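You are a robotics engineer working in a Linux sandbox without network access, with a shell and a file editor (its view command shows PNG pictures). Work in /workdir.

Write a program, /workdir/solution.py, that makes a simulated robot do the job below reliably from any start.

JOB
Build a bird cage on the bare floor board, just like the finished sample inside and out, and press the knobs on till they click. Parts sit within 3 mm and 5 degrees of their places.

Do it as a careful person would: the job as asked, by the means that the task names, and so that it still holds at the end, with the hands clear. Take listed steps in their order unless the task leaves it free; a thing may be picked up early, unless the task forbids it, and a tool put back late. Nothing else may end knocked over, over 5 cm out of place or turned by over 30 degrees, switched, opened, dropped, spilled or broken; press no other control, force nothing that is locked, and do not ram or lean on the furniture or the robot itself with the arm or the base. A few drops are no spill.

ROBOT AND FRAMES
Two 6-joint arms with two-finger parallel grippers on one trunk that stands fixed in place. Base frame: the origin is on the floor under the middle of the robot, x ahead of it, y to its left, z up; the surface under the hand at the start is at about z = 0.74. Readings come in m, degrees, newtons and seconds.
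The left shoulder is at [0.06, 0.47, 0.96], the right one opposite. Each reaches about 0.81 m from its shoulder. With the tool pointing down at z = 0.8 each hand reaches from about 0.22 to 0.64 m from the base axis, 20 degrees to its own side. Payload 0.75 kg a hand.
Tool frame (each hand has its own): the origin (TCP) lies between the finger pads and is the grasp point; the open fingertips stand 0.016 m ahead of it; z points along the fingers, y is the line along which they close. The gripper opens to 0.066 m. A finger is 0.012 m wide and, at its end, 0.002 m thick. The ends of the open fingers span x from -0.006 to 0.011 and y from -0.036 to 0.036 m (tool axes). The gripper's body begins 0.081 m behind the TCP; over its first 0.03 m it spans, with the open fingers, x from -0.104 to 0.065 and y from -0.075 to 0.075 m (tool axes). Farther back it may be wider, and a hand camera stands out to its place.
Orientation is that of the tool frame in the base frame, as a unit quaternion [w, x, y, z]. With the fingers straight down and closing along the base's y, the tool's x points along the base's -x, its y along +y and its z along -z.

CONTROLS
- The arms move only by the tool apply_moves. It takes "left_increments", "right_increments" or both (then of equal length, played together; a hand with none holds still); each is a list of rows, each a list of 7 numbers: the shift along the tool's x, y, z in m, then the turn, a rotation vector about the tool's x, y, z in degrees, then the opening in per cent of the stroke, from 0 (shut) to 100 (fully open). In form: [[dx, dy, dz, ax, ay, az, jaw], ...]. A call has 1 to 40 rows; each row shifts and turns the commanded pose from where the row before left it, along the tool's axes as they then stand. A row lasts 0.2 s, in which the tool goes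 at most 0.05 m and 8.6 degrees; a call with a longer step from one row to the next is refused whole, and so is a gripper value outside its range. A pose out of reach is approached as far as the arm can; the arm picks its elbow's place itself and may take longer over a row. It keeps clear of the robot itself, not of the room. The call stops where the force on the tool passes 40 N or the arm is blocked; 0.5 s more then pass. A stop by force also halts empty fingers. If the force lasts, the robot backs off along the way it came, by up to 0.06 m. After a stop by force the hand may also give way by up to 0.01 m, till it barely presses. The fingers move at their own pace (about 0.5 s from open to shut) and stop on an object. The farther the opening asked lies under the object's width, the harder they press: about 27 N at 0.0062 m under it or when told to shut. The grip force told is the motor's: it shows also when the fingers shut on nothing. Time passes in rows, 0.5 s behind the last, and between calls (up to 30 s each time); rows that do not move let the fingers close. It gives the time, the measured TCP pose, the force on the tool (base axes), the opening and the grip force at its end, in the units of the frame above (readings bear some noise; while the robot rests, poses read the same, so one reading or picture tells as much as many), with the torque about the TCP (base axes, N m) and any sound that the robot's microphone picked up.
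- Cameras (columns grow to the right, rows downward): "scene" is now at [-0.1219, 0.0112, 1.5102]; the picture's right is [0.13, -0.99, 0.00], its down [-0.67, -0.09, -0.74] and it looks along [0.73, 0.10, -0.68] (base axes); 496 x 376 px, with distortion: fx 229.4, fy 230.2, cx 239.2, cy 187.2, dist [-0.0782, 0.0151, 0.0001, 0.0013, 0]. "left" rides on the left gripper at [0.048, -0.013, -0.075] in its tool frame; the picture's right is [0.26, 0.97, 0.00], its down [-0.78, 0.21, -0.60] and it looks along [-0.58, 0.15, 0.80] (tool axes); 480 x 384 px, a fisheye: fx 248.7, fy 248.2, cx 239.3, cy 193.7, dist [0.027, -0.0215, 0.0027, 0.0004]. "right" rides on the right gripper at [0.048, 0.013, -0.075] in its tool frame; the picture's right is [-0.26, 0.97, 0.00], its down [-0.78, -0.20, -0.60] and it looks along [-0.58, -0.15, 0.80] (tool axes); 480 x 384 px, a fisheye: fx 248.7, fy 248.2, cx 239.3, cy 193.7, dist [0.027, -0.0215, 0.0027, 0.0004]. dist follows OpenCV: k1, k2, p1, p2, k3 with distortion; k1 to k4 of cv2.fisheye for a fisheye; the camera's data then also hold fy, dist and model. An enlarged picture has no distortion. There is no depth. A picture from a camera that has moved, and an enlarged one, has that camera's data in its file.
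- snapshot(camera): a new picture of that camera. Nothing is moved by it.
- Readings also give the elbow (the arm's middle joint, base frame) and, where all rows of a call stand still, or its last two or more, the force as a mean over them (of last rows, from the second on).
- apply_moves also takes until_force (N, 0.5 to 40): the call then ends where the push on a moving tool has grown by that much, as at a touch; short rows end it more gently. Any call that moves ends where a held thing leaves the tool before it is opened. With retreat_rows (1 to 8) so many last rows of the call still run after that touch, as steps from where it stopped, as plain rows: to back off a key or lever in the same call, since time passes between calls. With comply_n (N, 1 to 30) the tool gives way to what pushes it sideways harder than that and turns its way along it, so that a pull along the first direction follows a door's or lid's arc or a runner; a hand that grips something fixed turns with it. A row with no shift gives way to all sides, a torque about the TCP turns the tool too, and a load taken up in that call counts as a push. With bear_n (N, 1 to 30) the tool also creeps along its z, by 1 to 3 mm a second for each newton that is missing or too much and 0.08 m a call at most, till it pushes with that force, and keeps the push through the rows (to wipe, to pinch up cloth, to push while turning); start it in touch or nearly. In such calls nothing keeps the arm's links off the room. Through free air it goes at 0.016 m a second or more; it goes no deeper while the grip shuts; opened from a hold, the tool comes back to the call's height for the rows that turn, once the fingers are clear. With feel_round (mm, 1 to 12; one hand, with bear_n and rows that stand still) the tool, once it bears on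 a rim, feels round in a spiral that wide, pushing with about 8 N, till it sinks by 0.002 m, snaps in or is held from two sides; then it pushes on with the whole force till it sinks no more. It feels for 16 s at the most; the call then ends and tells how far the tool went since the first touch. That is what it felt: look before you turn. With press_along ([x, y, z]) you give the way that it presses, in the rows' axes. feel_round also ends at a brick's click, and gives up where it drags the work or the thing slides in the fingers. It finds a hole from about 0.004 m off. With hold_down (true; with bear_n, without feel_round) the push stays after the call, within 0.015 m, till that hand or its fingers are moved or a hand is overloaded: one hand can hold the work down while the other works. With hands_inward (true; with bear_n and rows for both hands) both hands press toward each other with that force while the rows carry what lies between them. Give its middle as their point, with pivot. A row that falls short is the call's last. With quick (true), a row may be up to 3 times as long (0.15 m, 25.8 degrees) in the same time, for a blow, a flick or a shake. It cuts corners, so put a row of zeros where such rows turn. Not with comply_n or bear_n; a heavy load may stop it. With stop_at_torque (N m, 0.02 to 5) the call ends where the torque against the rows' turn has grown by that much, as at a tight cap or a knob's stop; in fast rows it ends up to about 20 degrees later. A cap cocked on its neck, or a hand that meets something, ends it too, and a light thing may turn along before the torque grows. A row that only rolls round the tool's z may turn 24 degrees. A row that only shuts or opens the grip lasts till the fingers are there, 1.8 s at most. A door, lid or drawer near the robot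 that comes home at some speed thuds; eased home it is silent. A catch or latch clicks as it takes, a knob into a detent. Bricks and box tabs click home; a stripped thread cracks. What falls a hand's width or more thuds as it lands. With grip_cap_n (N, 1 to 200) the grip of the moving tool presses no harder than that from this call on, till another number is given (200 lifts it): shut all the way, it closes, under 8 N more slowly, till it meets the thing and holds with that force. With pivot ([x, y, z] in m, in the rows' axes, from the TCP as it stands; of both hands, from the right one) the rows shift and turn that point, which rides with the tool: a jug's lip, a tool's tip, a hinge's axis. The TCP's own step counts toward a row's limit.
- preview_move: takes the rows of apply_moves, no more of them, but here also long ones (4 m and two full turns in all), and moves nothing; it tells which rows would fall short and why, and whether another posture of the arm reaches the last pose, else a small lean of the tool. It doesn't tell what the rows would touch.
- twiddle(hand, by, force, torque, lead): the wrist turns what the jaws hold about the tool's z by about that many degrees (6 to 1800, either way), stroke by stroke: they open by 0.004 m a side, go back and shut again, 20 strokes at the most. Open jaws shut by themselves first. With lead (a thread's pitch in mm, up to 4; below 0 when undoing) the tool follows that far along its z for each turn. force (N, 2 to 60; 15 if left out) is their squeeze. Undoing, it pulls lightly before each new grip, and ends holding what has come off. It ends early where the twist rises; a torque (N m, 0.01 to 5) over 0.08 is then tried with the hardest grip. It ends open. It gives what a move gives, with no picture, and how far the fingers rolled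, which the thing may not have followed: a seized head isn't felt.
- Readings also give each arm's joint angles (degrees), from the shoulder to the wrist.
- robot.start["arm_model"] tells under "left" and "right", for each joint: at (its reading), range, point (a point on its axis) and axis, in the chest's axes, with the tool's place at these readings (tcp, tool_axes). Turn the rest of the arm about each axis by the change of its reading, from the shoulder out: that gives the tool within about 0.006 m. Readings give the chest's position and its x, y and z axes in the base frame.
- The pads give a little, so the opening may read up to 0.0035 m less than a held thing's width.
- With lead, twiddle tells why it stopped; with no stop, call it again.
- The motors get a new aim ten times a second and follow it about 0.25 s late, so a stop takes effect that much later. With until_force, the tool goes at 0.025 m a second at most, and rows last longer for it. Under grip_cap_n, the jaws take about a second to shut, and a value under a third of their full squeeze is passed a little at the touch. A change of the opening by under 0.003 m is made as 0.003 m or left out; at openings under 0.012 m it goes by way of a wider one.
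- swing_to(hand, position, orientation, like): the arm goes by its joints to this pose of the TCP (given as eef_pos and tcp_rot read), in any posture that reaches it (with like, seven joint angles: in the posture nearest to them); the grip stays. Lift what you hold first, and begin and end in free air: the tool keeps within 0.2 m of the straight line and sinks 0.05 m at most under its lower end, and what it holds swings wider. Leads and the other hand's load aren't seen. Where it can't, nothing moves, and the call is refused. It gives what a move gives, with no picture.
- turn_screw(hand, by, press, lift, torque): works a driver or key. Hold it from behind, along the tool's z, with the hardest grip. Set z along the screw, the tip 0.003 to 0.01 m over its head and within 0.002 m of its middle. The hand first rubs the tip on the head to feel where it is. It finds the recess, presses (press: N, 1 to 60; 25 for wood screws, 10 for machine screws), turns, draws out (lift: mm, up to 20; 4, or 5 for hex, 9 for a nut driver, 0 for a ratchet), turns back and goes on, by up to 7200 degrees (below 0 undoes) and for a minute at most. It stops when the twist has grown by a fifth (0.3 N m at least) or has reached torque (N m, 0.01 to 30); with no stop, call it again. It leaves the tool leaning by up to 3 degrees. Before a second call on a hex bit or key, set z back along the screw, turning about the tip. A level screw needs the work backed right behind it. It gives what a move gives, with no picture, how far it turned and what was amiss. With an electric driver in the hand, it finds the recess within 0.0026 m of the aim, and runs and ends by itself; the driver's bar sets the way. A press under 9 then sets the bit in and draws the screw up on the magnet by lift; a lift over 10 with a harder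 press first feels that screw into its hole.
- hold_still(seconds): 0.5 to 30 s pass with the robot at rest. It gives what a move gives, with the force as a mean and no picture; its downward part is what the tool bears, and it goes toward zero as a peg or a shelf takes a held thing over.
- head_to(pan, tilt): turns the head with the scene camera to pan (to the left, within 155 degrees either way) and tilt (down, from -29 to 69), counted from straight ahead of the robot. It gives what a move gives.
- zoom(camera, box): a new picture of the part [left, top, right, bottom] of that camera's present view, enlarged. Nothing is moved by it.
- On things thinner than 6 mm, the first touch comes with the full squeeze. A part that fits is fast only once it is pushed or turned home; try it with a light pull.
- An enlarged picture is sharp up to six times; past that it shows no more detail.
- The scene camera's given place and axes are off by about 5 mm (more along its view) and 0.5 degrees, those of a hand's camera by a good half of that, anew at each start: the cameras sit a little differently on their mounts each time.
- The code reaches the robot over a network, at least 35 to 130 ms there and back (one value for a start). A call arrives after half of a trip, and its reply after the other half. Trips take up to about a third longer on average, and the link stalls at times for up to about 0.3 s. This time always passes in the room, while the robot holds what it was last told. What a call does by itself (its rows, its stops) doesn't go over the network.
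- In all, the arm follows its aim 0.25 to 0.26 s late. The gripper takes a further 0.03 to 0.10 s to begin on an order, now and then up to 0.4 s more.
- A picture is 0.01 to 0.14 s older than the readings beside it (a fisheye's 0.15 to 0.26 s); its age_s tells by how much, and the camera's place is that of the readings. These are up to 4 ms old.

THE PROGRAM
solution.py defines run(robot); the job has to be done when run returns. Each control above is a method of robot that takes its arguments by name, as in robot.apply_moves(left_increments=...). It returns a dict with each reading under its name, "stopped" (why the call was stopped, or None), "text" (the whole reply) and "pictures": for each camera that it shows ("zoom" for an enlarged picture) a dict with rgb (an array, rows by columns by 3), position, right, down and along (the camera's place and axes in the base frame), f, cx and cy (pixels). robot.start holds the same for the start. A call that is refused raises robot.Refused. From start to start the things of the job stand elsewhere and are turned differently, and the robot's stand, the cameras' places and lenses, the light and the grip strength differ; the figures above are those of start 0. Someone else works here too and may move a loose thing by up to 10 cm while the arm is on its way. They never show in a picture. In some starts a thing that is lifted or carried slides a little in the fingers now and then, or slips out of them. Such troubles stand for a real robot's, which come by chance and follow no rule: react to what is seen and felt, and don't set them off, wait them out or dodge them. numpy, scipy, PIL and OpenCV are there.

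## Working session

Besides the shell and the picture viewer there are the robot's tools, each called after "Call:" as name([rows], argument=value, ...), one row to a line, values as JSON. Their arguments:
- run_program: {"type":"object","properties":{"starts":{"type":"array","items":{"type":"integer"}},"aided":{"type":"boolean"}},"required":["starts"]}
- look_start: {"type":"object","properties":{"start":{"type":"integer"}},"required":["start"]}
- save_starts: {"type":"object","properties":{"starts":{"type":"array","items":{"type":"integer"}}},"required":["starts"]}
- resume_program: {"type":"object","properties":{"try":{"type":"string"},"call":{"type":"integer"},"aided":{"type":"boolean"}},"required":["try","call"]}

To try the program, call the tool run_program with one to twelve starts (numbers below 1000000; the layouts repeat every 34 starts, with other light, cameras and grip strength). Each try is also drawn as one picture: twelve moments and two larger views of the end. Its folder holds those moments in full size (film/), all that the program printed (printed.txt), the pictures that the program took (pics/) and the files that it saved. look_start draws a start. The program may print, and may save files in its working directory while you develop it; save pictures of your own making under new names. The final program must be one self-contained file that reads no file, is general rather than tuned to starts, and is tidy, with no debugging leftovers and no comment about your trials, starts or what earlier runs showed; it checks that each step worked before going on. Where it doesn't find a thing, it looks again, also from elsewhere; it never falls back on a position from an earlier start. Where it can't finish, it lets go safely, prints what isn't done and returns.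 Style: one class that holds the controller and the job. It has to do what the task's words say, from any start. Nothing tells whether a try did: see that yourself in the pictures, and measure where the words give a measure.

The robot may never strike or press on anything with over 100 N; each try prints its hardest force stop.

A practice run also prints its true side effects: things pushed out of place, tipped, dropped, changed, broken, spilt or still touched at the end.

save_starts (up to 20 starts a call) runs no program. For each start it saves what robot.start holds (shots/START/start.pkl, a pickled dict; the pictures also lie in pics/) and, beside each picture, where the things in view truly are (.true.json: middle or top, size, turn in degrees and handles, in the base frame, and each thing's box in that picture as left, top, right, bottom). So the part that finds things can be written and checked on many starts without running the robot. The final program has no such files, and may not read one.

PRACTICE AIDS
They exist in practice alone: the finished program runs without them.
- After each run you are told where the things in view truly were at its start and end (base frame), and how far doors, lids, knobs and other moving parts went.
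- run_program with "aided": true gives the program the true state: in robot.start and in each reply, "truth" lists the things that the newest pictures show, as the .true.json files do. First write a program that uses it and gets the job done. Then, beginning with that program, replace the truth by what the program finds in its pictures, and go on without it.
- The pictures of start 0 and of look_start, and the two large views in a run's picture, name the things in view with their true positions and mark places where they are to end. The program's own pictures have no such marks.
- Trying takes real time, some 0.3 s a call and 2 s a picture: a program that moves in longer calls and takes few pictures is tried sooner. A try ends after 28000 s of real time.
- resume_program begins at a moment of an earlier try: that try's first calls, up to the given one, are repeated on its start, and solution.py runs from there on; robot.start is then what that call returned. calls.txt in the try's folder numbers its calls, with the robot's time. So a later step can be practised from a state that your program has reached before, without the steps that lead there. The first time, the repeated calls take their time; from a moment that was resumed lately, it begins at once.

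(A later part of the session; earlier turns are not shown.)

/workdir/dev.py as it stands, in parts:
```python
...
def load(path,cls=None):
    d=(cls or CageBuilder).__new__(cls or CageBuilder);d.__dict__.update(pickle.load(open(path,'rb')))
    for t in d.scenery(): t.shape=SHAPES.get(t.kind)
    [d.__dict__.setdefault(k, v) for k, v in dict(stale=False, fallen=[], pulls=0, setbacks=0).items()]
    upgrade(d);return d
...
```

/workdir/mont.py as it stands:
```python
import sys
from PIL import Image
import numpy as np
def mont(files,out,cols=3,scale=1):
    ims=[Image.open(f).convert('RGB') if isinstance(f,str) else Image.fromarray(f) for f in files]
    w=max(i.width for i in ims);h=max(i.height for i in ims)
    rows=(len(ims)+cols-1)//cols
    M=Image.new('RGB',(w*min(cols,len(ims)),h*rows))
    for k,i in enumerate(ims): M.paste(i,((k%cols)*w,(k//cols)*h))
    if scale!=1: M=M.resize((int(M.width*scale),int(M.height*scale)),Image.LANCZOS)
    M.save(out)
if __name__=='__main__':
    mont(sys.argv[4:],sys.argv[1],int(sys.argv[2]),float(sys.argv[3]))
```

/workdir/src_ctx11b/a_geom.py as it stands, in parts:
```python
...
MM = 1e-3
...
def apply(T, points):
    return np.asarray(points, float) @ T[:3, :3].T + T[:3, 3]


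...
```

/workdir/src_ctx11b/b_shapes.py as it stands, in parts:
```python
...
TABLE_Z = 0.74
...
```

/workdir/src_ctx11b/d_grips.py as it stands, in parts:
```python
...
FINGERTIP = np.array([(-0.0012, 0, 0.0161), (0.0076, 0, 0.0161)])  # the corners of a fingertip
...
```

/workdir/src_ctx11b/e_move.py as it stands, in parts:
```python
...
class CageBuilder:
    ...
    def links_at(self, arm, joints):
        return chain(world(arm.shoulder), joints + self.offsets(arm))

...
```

Call:
run_program(starts=[94,95,96,97,98,99,100,101,204,205,206,207])

```text
start 94: the program ran to its end; ended at 1350 s after 904 calls; force stops 0; side effects: none; picture: runs/047_start94/film.png
truly, at the start (base frame, m): cage floor board middle [0.559, 0.026, 0.75], turned -90.0 degrees; cage post middle [0.405, -0.198, 0.84], turned -88.0 degrees; cage post middle [0.406, -0.248, 0.84], turned -88.0 degrees; cage post middle [0.408, -0.298, 0.84], turned -88.0 degrees; cage post middle [0.41, -0.348, 0.84], turned -88.0 degrees; short cage wall middle [0.444, 0.37, 0.822], turned -98.0 degrees; short cage wall middle [0.513, 0.36, 0.822], turned -98.0 degrees; cage door wall middle [0.583, 0.35, 0.822], turned -98.0 degrees; long cage wall middle [0.652, 0.34, 0.822], turned -98.0 degrees; bird perch middle [0.403, -0.148, 0.788], turned -88.0 degrees; seed cup middle [0.337, -0.006, 0.756], turned -138.0 degrees; cage roof middle [0.62, -0.315, 0.76], turned 58.0 degrees; corner knob middle [0.496, 0.199, 0.75], turned -175.0 degrees; corner knob middle [0.694, 0.173, 0.75], turned 38.0 degrees; corner knob middle [0.427, 0.092, 0.75], turned 92.0 degrees; corner knob middle [0.377, 0.091, 0.75], turned -32.0 degrees
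truly, at the end (base frame, m): cage floor board middle [0.384, 0.056, 0.75], turned -105.0 degrees; cage post middle [0.431, -0.068, 0.84], turned -14.0 degrees; cage post middle [0.299, -0.034, 0.84], turned 165.0 degrees; cage post middle [0.354, 0.175, 0.84], turned 75.0 degrees; cage post middle [0.485, 0.141, 0.84], turned -105.0 degrees; short cage wall middle [0.365, -0.051, 0.834], turned 165.0 degrees; short cage wall middle [0.42, 0.158, 0.834], turned -15.0 degrees; cage door wall middle [0.327, 0.071, 0.834], turned -105.0 degrees; long cage wall middle [0.458, 0.037, 0.834], turned -105.0 degrees; bird perch middle [0.404, 0.097, 0.788], turned -105.0 degrees; seed cup middle [0.379, 0.004, 0.762], turned -133.0 degrees; cage roof middle [0.392, 0.053, 0.931], turned 75.0 degrees; corner knob middle [0.431, -0.068, 0.932], turned 179.0 degrees; corner knob middle [0.299, -0.034, 0.932], turned -154.0 degrees; corner knob middle [0.354, 0.175, 0.932], turned 20.0 degrees; corner knob middle [0.486, 0.141, 0.932], turned 85.0 degrees
The cage is built.

start 95: the program ran to its end; ended at 1174 s after 840 calls; force stops 0; side effects: none; picture: runs/047_start95/film.png
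truly, at the start (base frame, m): cage floor board middle [0.53, 0.008, 0.75], turned -175.0 degrees; cage post middle [0.368, -0.277, 0.84], turned -94.0 degrees; cage post middle [0.364, -0.327, 0.84], turned -94.0 degrees; cage post middle [0.36, -0.376, 0.84], turned -94.0 degrees; cage post middle [0.356, -0.426, 0.84], turned -94.0 degrees; short cage wall middle [0.408, 0.335, 0.822], turned -91.0 degrees; short cage wall middle [0.478, 0.335, 0.822], turned -91.0 degrees; cage door wall middle [0.548, 0.334, 0.822], turned -91.0 degrees; long cage wall middle [0.618, 0.333, 0.822], turned -91.0 degrees; bird perch middle [0.372, -0.227, 0.788], turned -94.0 degrees; seed cup middle [0.347, -0.105, 0.756], turned 47.0 degrees; cage roof middle [0.609, -0.32, 0.76], turned -86.0 degrees; corner knob middle [0.282, 0.311, 0.75], turned 176.0 degrees; corner knob middle [0.535, 0.199, 0.75], turned -26.0 degrees; corner knob middle [0.389, 0.175, 0.75], turned -90.0 degrees; corner knob middle [0.279, -0.296, 0.75], turned -19.0 degrees
truly, at the end (base frame, m): cage floor board middle [0.383, 0.037, 0.75], turned 166.0 degrees; cage post middle [0.502, 0.067, 0.84], turned 76.0 degrees; cage post middle [0.293, 0.121, 0.841], turned -14.0 degrees; cage post middle [0.259, -0.011, 0.84], turned 167.0 degrees; cage post middle [0.468, -0.065, 0.841], turned -15.0 degrees; short cage wall middle [0.486, 0.001, 0.834], turned -104.0 degrees; short cage wall middle [0.276, 0.055, 0.834], turned -105.0 degrees; cage door wall middle [0.398, 0.094, 0.834], turned -14.0 degrees; long cage wall middle [0.364, -0.038, 0.834], turned -15.0 degrees; bird perch middle [0.425, 0.017, 0.788], turned -14.0 degrees; seed cup middle [0.331, 0.042, 0.762], turned 74.0 degrees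; cage roof middle [0.381, 0.028, 0.931], turned -15.0 degrees; corner knob middle [0.259, -0.011, 0.932], turned -164.0 degrees; corner knob middle [0.502, 0.067, 0.932], turned 49.0 degrees; corner knob middle [0.294, 0.121, 0.932], turned 22.0 degrees; corner knob middle [0.468, -0.065, 0.932], turned -77.0 degrees
the post 4 of the post rack isn't where it was
The cage is built.

start 96: the program ran to its end; ended at 1577 s after 1023 calls; force stops 0; side effects: none; picture: runs/047_start96/film.png
truly, at the start (base frame, m): cage floor board middle [0.583, 0.078, 0.75], turned -66.0 degrees; cage post middle [0.481, -0.241, 0.84], turned -95.0 degrees; cage post middle [0.477, -0.291, 0.84], turned -95.0 degrees; cage post middle [0.473, -0.341, 0.84], turned -95.0 degrees; cage post middle [0.469, -0.391, 0.84], turned -95.0 degrees; short cage wall middle [0.438, 0.383, 0.822], turned -87.0 degrees; short cage wall middle [0.508, 0.386, 0.822], turned -87.0 degrees; cage door wall middle [0.578, 0.389, 0.822], turned -87.0 degrees; long cage wall middle [0.648, 0.393, 0.822], turned -87.0 degrees; bird perch middle [0.486, -0.191, 0.788], turned -95.0 degrees; seed cup middle [0.423, -0.117, 0.756], turned -10.0 degrees; cage roof middle [0.701, -0.297, 0.76], turned 63.0 degrees; corner knob middle [0.416, 0.169, 0.75], turned 119.0 degrees; corner knob middle [0.385, 0.355, 0.75], turned -113.0 degrees; corner knob middle [0.499, -0.106, 0.75], turned 168.0 degrees; corner knob middle [0.394, 0.264, 0.75], turned -156.0 degrees
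truly, at the end (base frame, m): cage floor board middle [0.483, 0.001, 0.75], turned -61.0 degrees; cage post middle [0.485, -0.122, 0.84], turned 119.0 degrees; cage post middle [0.378, 0.066, 0.84], turned -60.0 degrees; cage post middle [0.603, -0.055, 0.84], turned -151.0 degrees; cage post middle [0.497, 0.133, 0.84], turned -150.0 degrees; short cage wall middle [0.438, 0.1, 0.834], turned -151.0 degrees; short cage wall middle [0.544, -0.088, 0.834], turned -150.0 degrees; cage door wall middle [0.432, -0.028, 0.834], turned -61.0 degrees; long cage wall middle [0.551, 0.039, 0.834], turned -61.0 degrees; bird perch middle [0.469, 0.045, 0.788], turned -61.0 degrees; seed cup middle [0.517, -0.039, 0.762], turned 148.0 degrees; cage roof middle [0.491, 0.006, 0.93], turned 119.0 degrees; corner knob middle [0.378, 0.066, 0.932], turned -153.0 degrees; corner knob middle [0.603, -0.055, 0.932], turned 150.0 degrees; corner knob middle [0.485, -0.122, 0.932], turned -41.0 degrees; corner knob middle [0.497, 0.133, 0.932], turned 76.0 degrees
the door wall 3 of the wall rack has slipped out of the fingers
The cage is built.

start 97: the program ran to its end; ended at 1259 s after 865 calls; force stops 0; side effects: none; picture: runs/047_start97/film.png
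truly, at the start (base frame, m): cage floor board middle [0.579, 0.041, 0.75], turned 90.0 degrees; cage post middle [0.435, -0.259, 0.84], turned -89.0 degrees; cage post middle [0.436, -0.309, 0.84], turned -89.0 degrees; cage post middle [0.437, -0.359, 0.84], turned -89.0 degrees; cage post middle [0.438, -0.409, 0.84], turned -89.0 degrees; short cage wall middle [0.494, 0.269, 0.822], turned -84.0 degrees; short cage wall middle [0.564, 0.277, 0.822], turned -84.0 degrees; cage door wall middle [0.633, 0.285, 0.822], turned -84.0 degrees; long cage wall middle [0.703, 0.293, 0.822], turned -84.0 degrees; bird perch middle [0.434, -0.209, 0.788], turned -89.0 degrees; seed cup middle [0.532, -0.129, 0.756], turned -106.0 degrees; cage roof middle [0.705, -0.318, 0.76], turned -78.0 degrees; corner knob middle [0.437, 0.165, 0.75], turned -169.0 degrees; corner knob middle [0.396, 0.28, 0.75], turned -129.0 degrees; corner knob middle [0.403, -0.019, 0.75], turned 168.0 degrees; corner knob middle [0.362, -0.393, 0.75], turned 4.0 degrees
truly, at the end (base frame, m): cage floor board middle [0.436, -0.031, 0.75], turned 89.0 degrees; cage post middle [0.36, 0.078, 0.84], turned 89.0 degrees; cage post middle [0.357, -0.138, 0.841], turned -91.0 degrees; cage post middle [0.496, 0.076, 0.84], turned 89.0 degrees; cage post middle [0.493, -0.14, 0.84], turned -91.0 degrees; short cage wall middle [0.426, -0.139, 0.834], turned -1.0 degrees; short cage wall middle [0.428, 0.077, 0.834], turned -1.0 degrees; cage door wall middle [0.495, -0.032, 0.834], turned -91.0 degrees; long cage wall middle [0.358, -0.03, 0.834], turned -91.0 degrees; bird perch middle [0.426, -0.076, 0.788], turned -91.0 degrees; seed cup middle [0.427, 0.02, 0.762], turned -132.0 degrees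; cage roof middle [0.426, -0.031, 0.931], turned -91.0 degrees; corner knob middle [0.357, -0.138, 0.932], turned -169.0 degrees; corner knob middle [0.496, 0.076, 0.932], turned 77.0 degrees; corner knob middle [0.36, 0.078, 0.932], turned 157.0 degrees; corner knob middle [0.493, -0.14, 0.932], turned -56.0 degrees
The cage is built.

start 98: the program ran to its end; ended at 1114 s after 848 calls; force stops 0; side effects: none; picture: runs/047_start98/film.png
truly, at the start (base frame, m): cage floor board middle [0.534, -0.012, 0.75], turned 162.0 degrees; cage post middle [0.416, -0.244, 0.84], turned -88.0 degrees; cage post middle [0.418, -0.294, 0.84], turned -88.0 degrees; cage post middle [0.419, -0.344, 0.84], turned -88.0 degrees; cage post middle [0.421, -0.394, 0.84], turned -88.0 degrees; short cage wall middle [0.428, 0.227, 0.822], turned -69.0 degrees; short cage wall middle [0.493, 0.251, 0.822], turned -69.0 degrees; cage door wall middle [0.559, 0.276, 0.822], turned -69.0 degrees; long cage wall middle [0.624, 0.301, 0.822], turned -69.0 degrees; bird perch middle [0.415, -0.194, 0.788], turned -88.0 degrees; seed cup middle [0.319, -0.202, 0.756], turned 59.0 degrees; cage roof middle [0.652, -0.403, 0.76], turned 79.0 degrees; corner knob middle [0.334, 0.075, 0.75], turned 125.0 degrees; corner knob middle [0.348, 0.146, 0.75], turned 145.0 degrees; corner knob middle [0.353, -0.369, 0.75], turned 79.0 degrees; corner knob middle [0.346, -0.074, 0.75], turned -142.0 degrees
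truly, at the end (base frame, m): cage floor board middle [0.444, 0.009, 0.75], turned 136.0 degrees; cage post middle [0.408, 0.127, 0.841], turned 46.0 degrees; cage post middle [0.563, -0.024, 0.84], turned 46.0 degrees; cage post middle [0.468, -0.121, 0.84], turned -44.0 degrees; cage post middle [0.313, 0.029, 0.84], turned -134.0 degrees; short cage wall middle [0.36, 0.078, 0.834], turned 45.0 degrees; short cage wall middle [0.516, -0.072, 0.834], turned 46.0 degrees; cage door wall middle [0.487, 0.051, 0.834], turned -44.0 degrees; long cage wall middle [0.39, -0.046, 0.834], turned -44.0 degrees; bird perch middle [0.471, -0.029, 0.788], turned -44.0 degrees; seed cup middle [0.401, 0.039, 0.762], turned 120.0 degrees; cage roof middle [0.438, 0.003, 0.931], turned 136.0 degrees; corner knob middle [0.563, -0.024, 0.932], turned 90.0 degrees; corner knob middle [0.409, 0.126, 0.932], turned 44.0 degrees; corner knob middle [0.313, 0.029, 0.932], turned -175.0 degrees; corner knob middle [0.468, -0.121, 0.932], turned -65.0 degrees
The cage is built.

start 99: the program ran to its end; ended at 1186 s after 843 calls; force stops 0; side effects: none; picture: runs/047_start99/film.png
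truly, at the start (base frame, m): cage floor board middle [0.468, 0.105, 0.75], turned -76.0 degrees; cage post middle [0.366, -0.176, 0.84], turned -84.0 degrees; cage post middle [0.371, -0.226, 0.84], turned -84.0 degrees; cage post middle [0.377, -0.276, 0.84], turned -84.0 degrees; cage post middle [0.382, -0.325, 0.84], turned -84.0 degrees; short cage wall middle [0.366, 0.417, 0.822], turned -87.0 degrees; short cage wall middle [0.435, 0.42, 0.822], turned -87.0 degrees; cage door wall middle [0.505, 0.424, 0.822], turned -87.0 degrees; long cage wall middle [0.575, 0.428, 0.822], turned -87.0 degrees; bird perch middle [0.36, -0.127, 0.788], turned -84.0 degrees; seed cup middle [0.289, 0.358, 0.756], turned 90.0 degrees; cage roof middle [0.6, -0.202, 0.76], turned 92.0 degrees; corner knob middle [0.391, 0.299, 0.75], turned 34.0 degrees; corner knob middle [0.274, -0.091, 0.75], turned 96.0 degrees; corner knob middle [0.263, -0.189, 0.75], turned -173.0 degrees; corner knob middle [0.284, -0.322, 0.75], turned -21.0 degrees
truly, at the end (base frame, m): cage floor board middle [0.376, 0.041, 0.75], turned -16.0 degrees; cage post middle [0.294, 0.144, 0.84], turned 73.0 degrees; cage post middle [0.463, -0.046, 0.841], turned -17.0 degrees; cage post middle [0.256, 0.014, 0.84], turned 164.0 degrees; cage post middle [0.501, 0.085, 0.84], turned -106.0 degrees; short cage wall middle [0.483, 0.019, 0.834], turned 74.0 degrees; short cage wall middle [0.275, 0.079, 0.834], turned -106.0 degrees; cage door wall middle [0.36, -0.016, 0.834], turned -16.0 degrees; long cage wall middle [0.398, 0.114, 0.834], turned -16.0 degrees; bird perch middle [0.336, 0.062, 0.788], turned -16.0 degrees; seed cup middle [0.428, 0.034, 0.762], turned -103.0 degrees;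 cage roof middle [0.379, 0.049, 0.931], turned 164.0 degrees; corner knob middle [0.501, 0.085, 0.932], turned 79.0 degrees; corner knob middle [0.294, 0.144, 0.932], turned -174.0 degrees; corner knob middle [0.463, -0.046, 0.932], turned -76.0 degrees; corner knob middle [0.256, 0.014, 0.932], turned 160.0 degrees
the knob 2 isn't where it was
The cage is built.

start 100: the program ran to its end; ended at 1321 s after 919 calls; force stops 0; side effects: none; picture: runs/047_start100/film.png
truly, at the start (base frame, m): cage floor board middle [0.49, -0.024, 0.75], turned -91.0 degrees; cage post middle [0.389, -0.276, 0.84], turned -96.0 degrees; cage post middle [0.384, -0.326, 0.84], turned -96.0 degrees; cage post middle [0.378, -0.376, 0.84], turned -96.0 degrees; cage post middle [0.373, -0.425, 0.84], turned -96.0 degrees; short cage wall middle [0.4, 0.318, 0.822], turned -76.0 degrees; short cage wall middle [0.468, 0.335, 0.822], turned -76.0 degrees; cage door wall middle [0.536, 0.352, 0.822], turned -76.0 degrees; long cage wall middle [0.603, 0.369, 0.822], turned -76.0 degrees; bird perch middle [0.394, -0.226, 0.788], turned -96.0 degrees; seed cup middle [0.34, -0.104, 0.756], turned -83.0 degrees; cage roof middle [0.597, -0.46, 0.76], turned 84.0 degrees; corner knob middle [0.35, -0.005, 0.75], turned 116.0 degrees; corner knob middle [0.478, 0.14, 0.75], turned 22.0 degrees; corner knob middle [0.383, 0.155, 0.75], turned -64.0 degrees; corner knob middle [0.634, 0.155, 0.75], turned 3.0 degrees
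truly, at the end (base frame, m): cage floor board middle [0.376, -0.026, 0.75], turned -92.0 degrees; cage post middle [0.456, 0.08, 0.84], turned 88.0 degrees; cage post middle [0.314, -0.132, 0.84], turned -92.0 degrees; cage post middle [0.45, -0.136, 0.841], turned 87.0 degrees; cage post middle [0.32, 0.084, 0.84], turned -2.0 degrees; short cage wall middle [0.388, 0.082, 0.834], turned -2.0 degrees; short cage wall middle [0.381, -0.134, 0.834], turned -2.0 degrees; cage door wall middle [0.317, -0.023, 0.834], turned -92.0 degrees; long cage wall middle [0.453, -0.027, 0.834], turned -92.0 degrees; bird perch middle [0.387, 0.019, 0.788], turned -92.0 degrees; seed cup middle [0.383, -0.078, 0.762], turned -106.0 degrees; cage roof middle [0.385, -0.026, 0.931], turned 88.0 degrees; corner knob middle [0.314, -0.132, 0.932], turned 133.0 degrees; corner knob middle [0.456, 0.08, 0.932], turned 70.0 degrees; corner knob middle [0.32, 0.084, 0.932], turned 165.0 degrees; corner knob middle [0.45, -0.135, 0.932], turned 175.0 degrees
the short wall 1 of the wall rack has slid in the fingers
The cage is built.

start 101: the program ran to its end; ended at 1218 s after 879 calls; force stops 0; side effects: none; picture: runs/047_start101/film.png
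truly, at the start (base frame, m): cage floor board middle [0.464, 0.059, 0.75], turned -101.0 degrees; cage post middle [0.303, -0.214, 0.84], turned -96.0 degrees; cage post middle [0.298, -0.264, 0.84], turned -96.0 degrees; cage post middle [0.293, -0.313, 0.84], turned -96.0 degrees; cage post middle [0.288, -0.363, 0.84], turned -96.0 degrees; short cage wall middle [0.393, 0.333, 0.822], turned -85.0 degrees; short cage wall middle [0.463, 0.339, 0.822], turned -85.0 degrees; cage door wall middle [0.533, 0.346, 0.822], turned -85.0 degrees; long cage wall middle [0.602, 0.353, 0.822], turned -85.0 degrees; bird perch middle [0.308, -0.164, 0.788], turned -96.0 degrees; seed cup middle [0.416, -0.139, 0.756], turned 110.0 degrees; cage roof middle [0.548, -0.337, 0.76], turned -8.0 degrees; corner knob middle [0.284, 0.295, 0.75], turned 111.0 degrees; corner knob middle [0.324, 0.372, 0.75], turned 85.0 degrees; corner knob middle [0.267, 0.18, 0.75], turned 158.0 degrees; corner knob middle [0.291, 0.05, 0.75], turned 156.0 degrees
truly, at the end (base frame, m): cage floor board middle [0.358, 0.033, 0.75], turned -180.0 degrees; cage post middle [0.466, -0.043, 0.84], turned 88.0 degrees; cage post middle [0.25, -0.045, 0.841], turned -179.0 degrees; cage post middle [0.249, 0.091, 0.84], turned 0.0 degrees; cage post middle [0.465, 0.093, 0.841], turned -89.0 degrees; short cage wall middle [0.466, 0.025, 0.834], turned 91.0 degrees; short cage wall middle [0.249, 0.023, 0.834], turned -90.0 degrees; cage door wall middle [0.357, 0.092, 0.834], turned 1.0 degrees; long cage wall middle [0.358, -0.044, 0.834], turned 1.0 degrees; bird perch middle [0.403, 0.024, 0.788], turned 1.0 degrees; seed cup middle [0.306, 0.024, 0.762], turned 125.0 degrees; cage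 roof middle [0.358, 0.024, 0.931], turned 0.0 degrees; corner knob middle [0.466, 0.093, 0.932], turned 82.0 degrees; corner knob middle [0.249, 0.091, 0.932], turned -175.0 degrees; corner knob middle [0.466, -0.043, 0.932], turned 82.0 degrees; corner knob middle [0.25, -0.045, 0.932], turned 172.0 degrees
the board isn't where it was
The cage is built.

start 204: the program ran to its end; ended at 824 s after 575 calls; force stops 0; side effects: none; picture: runs/047_start204/film.png
truly, at the start (base frame, m): cage floor board middle [0.523, 0.126, 0.75], turned 91.0 degrees; cage post middle [0.352, -0.177, 0.84], turned -89.0 degrees; cage post middle [0.353, -0.227, 0.84], turned -89.0 degrees; cage post middle [0.354, -0.277, 0.84], turned -89.0 degrees; cage post middle [0.355, -0.327, 0.84], turned -89.0 degrees; short cage wall middle [0.458, 0.393, 0.822], turned -68.0 degrees; short cage wall middle [0.523, 0.42, 0.822], turned -68.0 degrees; cage door wall middle [0.587, 0.446, 0.822], turned -68.0 degrees; long cage wall middle [0.652, 0.472, 0.822], turned -68.0 degrees; bird perch middle [0.351, -0.127, 0.788], turned -89.0 degrees; seed cup middle [0.439, -0.093, 0.756], turned -95.0 degrees; cage roof middle [0.523, -0.326, 0.76], turned 77.0 degrees; corner knob middle [0.281, 0.193, 0.75], turned -108.0 degrees; corner knob middle [0.262, -0.024, 0.75], turned -94.0 degrees; corner knob middle [0.373, 0.426, 0.75], turned 6.0 degrees; corner knob middle [0.289, -0.181, 0.75], turned -85.0 degrees
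truly, at the end (base frame, m): cage floor board middle [0.402, 0.08, 0.75], turned 90.0 degrees; cage post middle [0.462, 0.188, 0.84], turned -1.0 degrees; cage post middle [0.46, -0.028, 0.84], turned 90.0 degrees; cage post middle [0.324, -0.027, 0.84], turned 0.0 degrees; cage post middle [0.326, 0.189, 0.84], turned -91.0 degrees; short cage wall middle [0.454, 0.392, 0.823], turned -68.0 degrees; short cage wall middle [0.394, 0.188, 0.834], turned 0.0 degrees; cage door wall middle [0.461, 0.079, 0.834], turned -90.0 degrees; long cage wall middle [0.572, 0.351, 0.767], turned -60.0 degrees; bird perch middle [0.393, 0.035, 0.788], turned 90.0 degrees; seed cup middle [0.394, 0.133, 0.762], turned 34.0 degrees; cage roof middle [0.523, -0.326, 0.76], turned 77.0 degrees; corner knob middle [0.372, 0.548, 0.75], turned 81.0 degrees; corner knob middle [0.321, 0.346, 0.75], turned -39.0 degrees; corner knob middle [0.373, 0.426, 0.75], turned 6.0 degrees; corner knob middle [0.289, -0.181, 0.75], turned -85.0 degrees
the long wall 4 of the wall rack has slipped out of the fingers
the fingers missed the long wall 4 of the wall rack
the fingers missed the long wall 4 of the wall rack
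the fingers missed the long wall 4 of the wall rack
the fingers missed the long wall 4 of the wall rack
the fingers missed the long wall 4 of the wall rack
Not done: a short wall isn't in its place; a long wall isn't in its place; a roof isn't in its place; a knob isn't in its place; a knob isn't in its place; a knob isn't in its place; a knob isn't in its place

start 205: the program ran to its end; ended at 1142 s after 796 calls; force stops 0; side effects: none; picture: runs/047_start205/film.png
truly, at the start (base frame, m): cage floor board middle [0.508, -0.021, 0.75], turned -100.0 degrees; cage post middle [0.332, -0.259, 0.84], turned -88.0 degrees; cage post middle [0.334, -0.309, 0.84], turned -88.0 degrees; cage post middle [0.335, -0.359, 0.84], turned -88.0 degrees; cage post middle [0.337, -0.409, 0.84], turned -88.0 degrees; short cage wall middle [0.297, 0.321, 0.822], turned -85.0 degrees; short cage wall middle [0.367, 0.327, 0.822], turned -85.0 degrees; cage door wall middle [0.437, 0.332, 0.822], turned -85.0 degrees; long cage wall middle [0.506, 0.338, 0.822], turned -85.0 degrees; bird perch middle [0.33, -0.209, 0.788], turned -88.0 degrees; seed cup middle [0.311, -0.033, 0.756], turned 176.0 degrees; cage roof middle [0.562, -0.377, 0.76], turned 87.0 degrees; corner knob middle [0.47, 0.188, 0.75], turned 84.0 degrees; corner knob middle [0.298, -0.124, 0.75], turned 135.0 degrees; corner knob middle [0.416, -0.202, 0.75], turned 96.0 degrees; corner knob middle [0.289, 0.088, 0.75], turned -138.0 degrees
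truly, at the end (base frame, m): cage floor board middle [0.361, 0.051, 0.75], turned -106.0 degrees; cage post middle [0.335, 0.171, 0.84], turned 74.0 degrees; cage post middle [0.465, 0.134, 0.84], turned 74.0 degrees; cage post middle [0.275, -0.037, 0.84], turned 164.0 degrees; cage post middle [0.406, -0.074, 0.841], turned -16.0 degrees; short cage wall middle [0.4, 0.153, 0.834], turned -16.0 degrees; short cage wall middle [0.34, -0.055, 0.834], turned -16.0 degrees; cage door wall middle [0.305, 0.068, 0.834], turned -106.0 degrees; long cage wall middle [0.436, 0.03, 0.834], turned 74.0 degrees; bird perch middle [0.382, 0.092, 0.788], turned 74.0 degrees; seed cup middle [0.356, -0.002, 0.762], turned -179.0 degrees; cage roof middle [0.37, 0.049, 0.931], turned 74.0 degrees; corner knob middle [0.465, 0.134, 0.932], turned 57.0 degrees; corner knob middle [0.406, -0.074, 0.932], turned -70.0 degrees; corner knob middle [0.275, -0.037, 0.932], turned 162.0 degrees; corner knob middle [0.335, 0.171, 0.932], turned 75.0 degrees
The cage is built.

start 206: the program ran to its end; ended at 1415 s after 944 calls; force stops 0; side effects: none; picture: runs/047_start206/film.png
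truly, at the start (base frame, m): cage floor board middle [0.561, -0.05, 0.75], turned -90.0 degrees; cage post middle [0.444, -0.325, 0.84], turned -104.0 degrees; cage post middle [0.432, -0.373, 0.84], turned -104.0 degrees; cage post middle [0.42, -0.421, 0.84], turned -104.0 degrees; cage post middle [0.407, -0.47, 0.84], turned -104.0 degrees; short cage wall middle [0.483, 0.218, 0.822], turned -89.0 degrees; short cage wall middle [0.553, 0.219, 0.822], turned -89.0 degrees; cage door wall middle [0.623, 0.22, 0.822], turned -89.0 degrees; long cage wall middle [0.693, 0.221, 0.822], turned -89.0 degrees; bird perch middle [0.457, -0.276, 0.788], turned -104.0 degrees; seed cup middle [0.396, -0.169, 0.756], turned -88.0 degrees; cage roof middle [0.71, -0.288, 0.76], turned 4.0 degrees; corner knob middle [0.558, 0.375, 0.75], turned -33.0 degrees; corner knob middle [0.411, 0.077, 0.75], turned -93.0 degrees; corner knob middle [0.44, 0.007, 0.75], turned 95.0 degrees; corner knob middle [0.571, 0.117, 0.75], turned -44.0 degrees
truly, at the end (base frame, m): cage floor board middle [0.414, -0.079, 0.75], turned -90.0 degrees; cage post middle [0.492, 0.028, 0.84], turned 89.0 degrees; cage post middle [0.354, -0.187, 0.84], turned 179.0 degrees; cage post middle [0.49, -0.188, 0.841], turned -89.0 degrees; cage post middle [0.356, 0.03, 0.84], turned -91.0 degrees; short cage wall middle [0.422, -0.187, 0.834], turned -1.0 degrees; short cage wall middle [0.424, 0.029, 0.834], turned -1.0 degrees; cage door wall middle [0.355, -0.078, 0.834], turned -91.0 degrees; long cage wall middle [0.491, -0.08, 0.834], turned -90.0 degrees; bird perch middle [0.423, -0.034, 0.788], turned -91.0 degrees; seed cup middle [0.423, -0.131, 0.762], turned -60.0 degrees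; cage roof middle [0.422, -0.079, 0.931], turned 89.0 degrees; corner knob middle [0.492, 0.028, 0.932], turned 70.0 degrees; corner knob middle [0.49, -0.188, 0.932], turned -94.0 degrees; corner knob middle [0.354, -0.187, 0.932], turned 77.0 degrees; corner knob middle [0.356, 0.03, 0.932], turned -149.0 degrees
the cup has slipped out of the fingers
The cage is built.

start 207: the program ran to its end; ended at 1248 s after 831 calls; force stops 0; side effects: none; picture: runs/047_start207/film.png
truly, at the start (base frame, m): cage floor board middle [0.511, 0.162, 0.75], turned -9.0 degrees; cage post middle [0.386, -0.104, 0.84], turned -95.0 degrees; cage post middle [0.382, -0.154, 0.84], turned -95.0 degrees; cage post middle [0.378, -0.204, 0.84], turned -95.0 degrees; cage post middle [0.373, -0.254, 0.84], turned -95.0 degrees; short cage wall middle [0.34, 0.39, 0.822], turned -88.0 degrees; short cage wall middle [0.41, 0.393, 0.822], turned -88.0 degrees; cage door wall middle [0.48, 0.396, 0.822], turned -88.0 degrees; long cage wall middle [0.55, 0.399, 0.822], turned -88.0 degrees; bird perch middle [0.391, -0.055, 0.788], turned -95.0 degrees; seed cup middle [0.285, -0.257, 0.756], turned 159.0 degrees; cage roof middle [0.581, -0.228, 0.76], turned 165.0 degrees; corner knob middle [0.283, 0.312, 0.75], turned 125.0 degrees; corner knob middle [0.299, 0.178, 0.75], turned 37.0 degrees; corner knob middle [0.313, 0.13, 0.75], turned -94.0 degrees; corner knob middle [0.326, 0.24, 0.75], turned 34.0 degrees
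truly, at the end (base frame, m): cage floor board middle [0.374, 0.111, 0.75], turned 0.0 degrees; cage post middle [0.483, 0.188, 0.841], turned 0.0 degrees; cage post middle [0.266, 0.051, 0.841], turned 0.0 degrees; cage post middle [0.482, 0.051, 0.84], turned 180.0 degrees; cage post middle [0.266, 0.188, 0.84], turned -90.0 degrees; short cage wall middle [0.483, 0.119, 0.834], turned 90.0 degrees; short cage wall middle [0.266, 0.119, 0.834], turned -90.0 degrees; cage door wall middle [0.375, 0.052, 0.834], turned 0.0 degrees; long cage wall middle [0.375, 0.188, 0.834], turned 0.0 degrees; bird perch middle [0.329, 0.119, 0.788], turned 0.0 degrees; seed cup middle [0.427, 0.119, 0.762], turned 137.0 degrees; cage roof middle [0.375, 0.12, 0.931], turned 180.0 degrees; corner knob middle [0.483, 0.188, 0.932], turned 55.0 degrees; corner knob middle [0.482, 0.051, 0.932], turned 171.0 degrees; corner knob middle [0.266, 0.188, 0.932], turned -179.0 degrees; corner knob middle [0.266, 0.051, 0.932], turned 175.0 degrees
the board isn't where it was
The cage is built.
```

```bash
cd /workdir; tail -125 runs/047_start204/calls.txt | cut -c1-100 | awk '{print $1,$2,$3,$4,$5,$6,$7,$8}' | head -60; ls runs/047_start204/pics/*.png | sed 's/.*\///' | sort -n | tail -70 | tr '\n' ' '
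```

```text
451 654.4 s apply_moves    
452 654.5 s zoom    
453 654.6 s zoom    
454 654.7 s zoom    
455 655.3 s zoom    
456 655.4 s zoom    
457 655.4 s zoom    
458 660.6 s apply_moves    
459 666.3 s apply_moves    
460 666.4 s zoom    
461 666.6 s zoom    
462 666.8 s zoom    
463 667.0 s zoom    
464 667.1 s zoom    
465 671.1 s apply_moves    
466 675.1 s apply_moves    
467 675.2 s zoom    
468 675.3 s zoom    
469 677.3 s apply_moves    
470 678.5 s apply_moves    
471 679.9 s apply_moves    
472 682.3 s apply_moves    
473 685.1 s apply_moves    
474 686.5 s apply_moves    
475 688.3 s apply_moves    
476 689.1 s swing_to    
477 693.1 s apply_moves    
478 693.2 s zoom    
479 693.3 s zoom    
480 693.4 s zoom    
481 694.0 s snapshot    
482 698.2 s apply_moves    
483 698.3 s zoom    
484 698.4 s snapshot    
485 703.6 s apply_moves    
486 703.7 s zoom    
487 703.9 s zoom    
488 704.1 s zoom    
489 704.2 s zoom    
490 704.4 s zoom    
491 709.0 s apply_moves    
492 712.6 s apply_moves    
493 712.7 s zoom    
494 712.8 s snapshot    
495 714.7 s apply_moves    
496 715.9 s apply_moves    
497 717.1 s apply_moves    
498 718.3 s apply_moves    
499 719.7 s apply_moves    
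500 721.1 s apply_moves    
501 722.9 s apply_moves    
502 724.7 s apply_moves    
503 728.3 s apply_moves    
504 728.4 s zoom    
505 728.5 s zoom    
506 728.6 s zoom    
507 729.3 s zoom    
508 729.5 s zoom    
509 729.7 s zoom    
510 729.9 s zoom    
488_zoom.png 489_zoom.png 490_zoom.png 491_zoom.png 494_zoom.png 495_zoom.png 496_zoom.png 497_zoom.png 498_zoom.png 499_zoom.png 503_zoom.png 504_zoom.png 505_zoom.png 506_zoom.png 507_zoom.png 510_zoom.png 511_zoom.png 521_zoom.png 522_zoom.png 523_zoom.png 524_scene.png 526_zoom.png 527_left.png 529_zoom.png 530_zoom.png 531_zoom.png 532_zoom.png 533_zoom.png 536_zoom.png 537_left.png 547_zoom.png 548_zoom.png 549_zoom.png 550_zoom.png 551_zoom.png 552_zoom.png 553_zoom.png 554_zoom.png 558_zoom.png 559_left.png 566_zoom.png 567_zoom.png 568_zoom.png 569_zoom.png 570_zoom.png 571_zoom.png 572_zoom.png 573_zoom.png 576_zoom.png 577_left.png 585_zoom.png 586_zoom.png 587_zoom.png 588_zoom.png 589_zoom.png 590_zoom.png 591_zoom.png 592_zoom.png 595_zoom.png 596_left.png 603_zoom.png 604_zoom.png 605_zoom.png 606_zoom.png 607_zoom.png 608_zoom.png 609_zoom.png 610_zoom.png 613_zoom.png 614_left.png 
```

View /workdir/runs/047_start204/film.png

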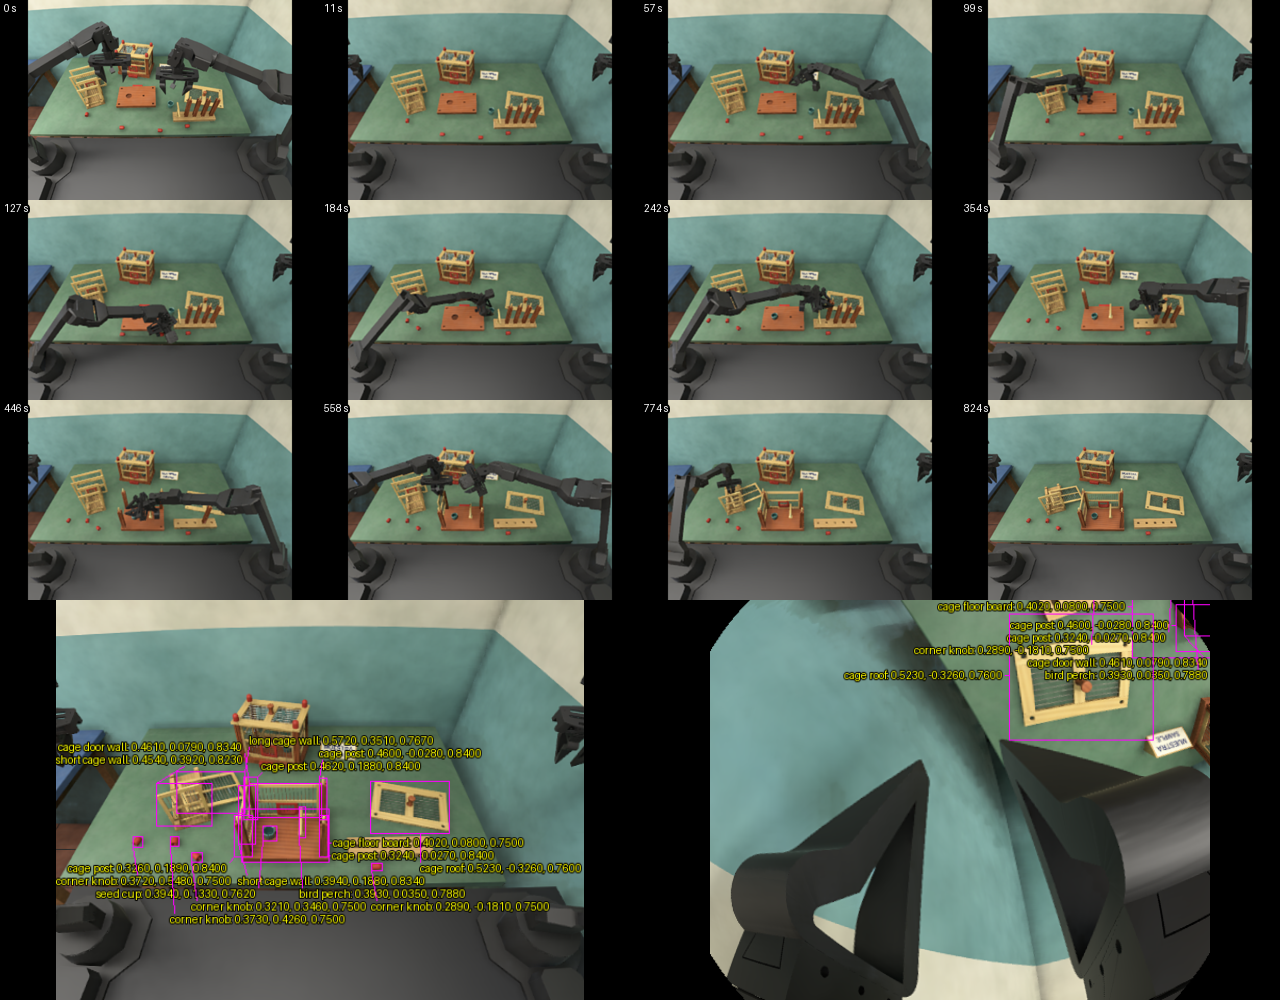

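```bash
cd /workdir; P=runs/047_start204/pics; python3 mont.py m.png 3 0.85 $P/510_zoom.png $P/511_zoom.png $P/521_zoom.png $P/536_zoom.png $P/537_left.png $P/559_left.png
```

```text
(no output)
```

View /workdir/m.png

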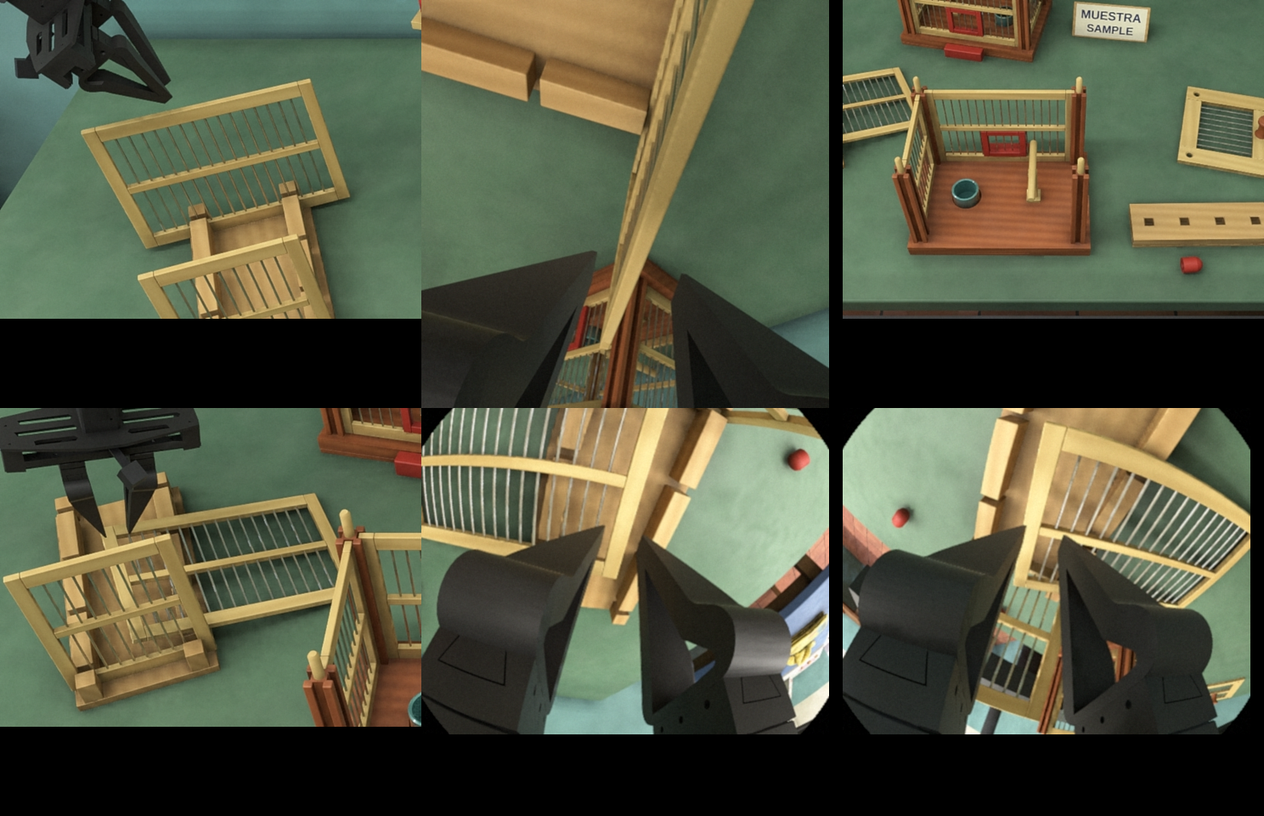

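```bash
cd /workdir; awk '/@996 t=1590/{f=1} f' runs/043_start76/printed.txt | grep -v "audit\|\[g@" | cut -c1-200 | head -30; grep -l "^== .*pass .* wall" runs/0[2-4]*/printed.txt | while read f; do echo "$f $(grep -A4 '^== .*pass .* wall' $f | grep 'jaws\|^the' | cut -c1-40 | tr -s ' ' | tr '\n' '|')"; done | cut -c1-330
```

```text
== @996 t=1590 pass short wall 2/wallR left cost 10.0 tilt 7 to [ 549.42   43.85 1101.14]
  [597@1000] match scene+left ok short wall 2/wallR:0.88/613 all 0.87 strain 0.6 moved [ 0.35  0.01 -0.14] [-0.   -0.05 -0.06] 0.1s
   jaws @1003 0 -> 0.0
the fingers missed the short wall 2 of the wall rack
  [598@1016] best_of left+scene short wall 2/wallR n=8 worth 302.72 at [402.55 521.17 754.26] -75 0.8s
== @1016 [598] fallen short wall 2/wallR [402.55 521.17 754.26] up [0.14 0.99 0.05]
  [599@1018] match scene ok board:0.89/101 perch 1/postR:0.95/177 post 2/postR:0.72/196 all 0.72 strain 1.2 moved [-0.   -0.05  0.  ] [ 0.   -0.    0.02] 0.2s
  [600@1019] best_of scene post 2/postR n=1 worth 0.00 at [463.61  70.19 840.97] 95 0.0s
  [601@1019] best_of scene post 2/postR n=67 worth 58.74 at [463.2   70.26 841.08] 94 3.1s
  [602@1020] best_of scene post 3/postR n=1 worth 3.84 at [247.76  68.61 840.5 ] 0 0.0s
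  [603@1021] best_of scene post 4/postR n=1 worth 0.00 at [249.01 -67.67 841.06] -90 0.1s
  [604@1021] best_of scene post 4/postR n=67 worth 48.96 at [248.95 -67.59 841.09] -90 3.4s
  [605@1022] best_of scene post 5/postR n=1 worth 0.00 at [464.97 -64.81 841.11] -90 0.0s
  [606@1022] best_of scene post 5/postR n=67 worth 27.60 at [464.99 -64.81 840.96] -90 2.8s
   leans [-0.98  1.26  0.01  0.05  0.15 -0.79 -0.46 -0.51]
== @1022 t=1631 pass short wall 2/wallR left cost 10.5 tilt 9 to [ 443.02  116.65 1086.64]
  [607@1026] match scene+left ok short wall 2/wallR:0.89/617 all 0.88 strain 0.8 moved [ 0.21 -0.33  0.24] [ 0.02 -0.01 -0.07] 0.1s
   jaws @1029 0 -> 0.0
the fingers missed the short wall 2 of the wall rack
  [608@1042] best_of left+scene short wall 2/wallR n=8 worth 354.28 at [402.28 522.94 754.74] -75 0.8s
== @1042 [608] fallen short wall 2/wallR [402.28 522.94 754.74] up [ 0.06 -0.99 -0.12]
  [609@1044] match scene ok board:0.89/101 perch 1/postR:0.96/177 post 2/postR:0.74/194 all 0.72 strain 1.3 moved [-0.01 -0.02  0.  ] [ 0.   -0.    0.01] 0.2s
  [610@1045] best_of scene post 2/postR n=1 worth 0.00 at [463.19  70.14 841.11] 95 0.0s
  [611@1045] best_of scene post 2/postR n=67 worth 62.75 at [463.55  70.26 840.95] 94 2.8s
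  [612@1046] best_of scene post 3/postR n=1 worth 0.00 at [247.82  68.56 840.48] -0 0.0s
  [613@1046] best_of scene post 3/postR n=67 worth 61.89 at [247.61  68.61 841.07] 0 2.9s
  [614@1047] best_of scene post 4/postR n=1 worth 0.00 at [249.01 -67.66 841.06] -90 0.0s
  [615@1047] best_of scene post 4/postR n=67 worth 49.13 at [249.05 -67.64 840.91] -90 3.0s
  [616@1048] best_of scene post 5/postR n=1 worth 0.00 at [465.01 -64.82 840.97] -90 0.0s
  [617@1048] best_of scene post 5/postR n=67 worth 31.94 at [464.95 -64.84 841.1 ] -90 2.7s
runs/024_start60/printed.txt  jaws @700 0 -> 11.1|the long wall 4 of the wall rack has sli| jaws @728 0 -> 0.0|the fingers missed the long wall 4 of th| jaws @748 0 -> 10.8|the long wall 4 of the wall rack has mov| jaws @775 0 -> 5.1|
runs/024_start62/printed.txt  jaws @539 0 -> 10.6| jaws @548 0 -> 4.7|
runs/024_start66/printed.txt  jaws @503 0 -> 10.7|the short wall 2 of the wall rack isn't | jaws @555 0 -> 10.7| jaws @564 0 -> 4.8|
runs/025_start43/printed.txt  jaws @368 0 -> 0.0|the fingers missed the short wall 2 of t| jaws @386 0 -> 0.0|the fingers missed the short wall 2 of t|the short wall 2 of the wall rack isn't | jaws @421 0 -> 0.0|the fingers missed the short wall 2 of t| jaws @448 0 -> 0.0|the fingers missed the short wall 2 of t| jaws @465 0 -> 
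runs/025_start45/printed.txt  jaws @599 0 -> 0.0|the fingers missed the long wall 4 of th| jaws @616 0 -> 0.0|the fingers missed the long wall 4 of th| jaws @633 0 -> 0.0|the fingers missed the long wall 4 of th| jaws @650 0 -> 0.0|the fingers missed the long wall 4 of th| jaws @667 0 -> 0.0|the fingers missed the long wall 4 of
runs/025_start54/printed.txt  jaws @556 0 -> 4.7| jaws @566 0 -> 5.0|the short wall 2 of the wall rack isn't |the short wall 2 of the wall rack isn't |
runs/025_start63/printed.txt  jaws @475 0 -> 4.8| jaws @485 0 -> 4.8|
runs/025_start68/printed.txt  jaws @413 0 -> 11.1| jaws @422 0 -> 5.0|
runs/025_start71/printed.txt  jaws @759 0 -> 0.0|the fingers missed the short wall 2 of t| jaws @776 0 -> 0.0|the fingers missed the short wall 2 of t| jaws @794 0 -> 0.0|the fingers missed the short wall 2 of t| jaws @812 0 -> 0.0|the fingers missed the short wall 2 of t| jaws @830 0 -> 0.0|the fingers missed the short wall 2 o
runs/026_start104/printed.txt the long wall 4 of the wall rack isn't w|
runs/026_start108/printed.txt  jaws @610 0 -> 4.8| jaws @619 0 -> 4.8|
runs/026_start122/printed.txt  jaws @579 0 -> 4.8| jaws @588 0 -> 5.1|
runs/028_start131/printed.txt  jaws @739 0 -> 4.8| jaws @748 0 -> 4.8| jaws @2444 0 -> 0.0|the fingers missed the long wall 4 of th|
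runs/028_start132/printed.txt  jaws @527 0 -> 4.9| jaws @537 0 -> 4.9|
runs/028_start134/printed.txt  jaws @493 0 -> 4.7| jaws @502 0 -> 4.7|
runs/028_start138/printed.txt  jaws @737 0 -> 5.1| jaws @746 0 -> 5.1|
runs/031_start131/printed.txt  jaws @493 0 -> 4.8|
runs/034_start131/printed.txt  jaws @554 0 -> 4.8|
runs/036_start176/printed.txt  jaws @701 0 -> 5.2|
runs/040_start156/printed.txt  jaws @708 0 -> 5.2|
runs/040_start164/printed.txt  jaws @684 0 -> 5.0|
runs/040_start165/printed.txt  jaws @494 0 -> 5.0|
runs/040_start166/printed.txt  jaws @537 0 -> 4.9|
runs/043_start73/printed.txt  jaws @799 0 -> 4.8|
runs/043_start74/printed.txt  jaws @408 0 -> 10.8|
runs/043_start75/printed.txt  jaws @403 0 -> 10.9|
runs/043_start76/printed.txt the fingers don't get round the short wa| jaws @908 0 -> 10.9| jaws @1003 0 -> 0.0|the fingers missed the short wall 2 of t| jaws @1029 0 -> 0.0|the fingers missed the short wall 2 of t| jaws @1055 0 -> 0.0|the fingers missed the short wall 2 of t| jaws @1081 0 -> 0.0|the fingers missed the short wal
runs/043_start80/printed.txt  jaws @380 0 -> 10.9| jaws @634 0 -> 5.3|
runs/043_start81/printed.txt  jaws @400 0 -> 10.8|
runs/046_start88/printed.txt  jaws @609 0 -> 5.1|
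```

```bash
cd /workdir; cat > t_tip.py <<'P'
from dev import *
import re
for r,calls in (('043_start74',[408]),('043_start75',[403]),('043_start80',[380]),('043_start81',[400]),('043_start76',[908,1003,1029,1055])):
    L=pickle.load(open(f'runs/{r}/drives.pkl','rb'))
    cks=sorted(glob.glob(f'runs/{r}/ck*.pkl')+glob.glob(f'runs/{r}/fail*.pkl'),key=lambda f:int(re.findall(r'(\d+)\.pkl',f)[0]))
    for c in calls:
        f=[f for f in cks if int(re.findall(r'(\d+)\.pkl',f)[0])>c][0]; d=load(f)
        es=[e for e in L if c-3<=e['call']<c]
        out=[]
        for e in es[-2:]:
            arm=d.arms[e['arm']=='right']
            for j in (e['j1'],e['path'][-1]):
                T=d.links_at(arm,j)[6]; out.append(round((apply(T,FINGERTIP)[:,2].min()-TABLE_Z)/MM,1))
            out.append(e['f'])
        print(r,c,f.split('/')[-1],out)
P
python3 t_tip.py 2>&1 | cut -c1-220
```

```text
043_start74 408 ck420.pkl [np.float64(26.1), np.float64(23.3), [-3.4, 2.9, 11.1], np.float64(25.3), np.float64(20.1), [-0.9, 1.8, 18.0]]
043_start75 403 ck417.pkl [np.float64(110.3), np.float64(109.2), [-3.6, 1.5, 3.6], np.float64(106.8), np.float64(104.3), [6.6, -1.5, 8.4]]
043_start80 380 ck392.pkl [np.float64(25.0), np.float64(22.0), [3.0, -2.4, 12.0], np.float64(24.8), np.float64(19.0), [-10.0, 4.0, 19.6]]
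043_start81 400 ck413.pkl [np.float64(106.1), np.float64(106.0), [-11.0, 0.0, 4.0], np.float64(101.7), np.float64(100.1), [0.2, 1.1, 6.8]]
043_start76 908 ck921.pkl [np.float64(4.3), np.float64(1.4), [5.5, -0.1, 12.8], np.float64(4.0), np.float64(-1.7), [-5.9, -0.2, 18.6]]
043_start76 1003 ck1006.pkl [np.float64(15.1), np.float64(16.6), [1.6, 1.2, 6.0], np.float64(14.0), np.float64(9.1), [-7.3, -0.1, 19.5]]
043_start76 1029 ck1032.pkl [np.float64(19.3), np.float64(19.9), [2.6, 0.8, 5.3], np.float64(15.3), np.float64(13.3), [-2.8, -0.9, 9.0]]
043_start76 1055 ck1058.pkl [np.float64(11.2), np.float64(12.5), [1.6, 0.9, 4.4], np.float64(7.0), np.float64(5.2), [-4.8, -2.3, 11.0]]
```

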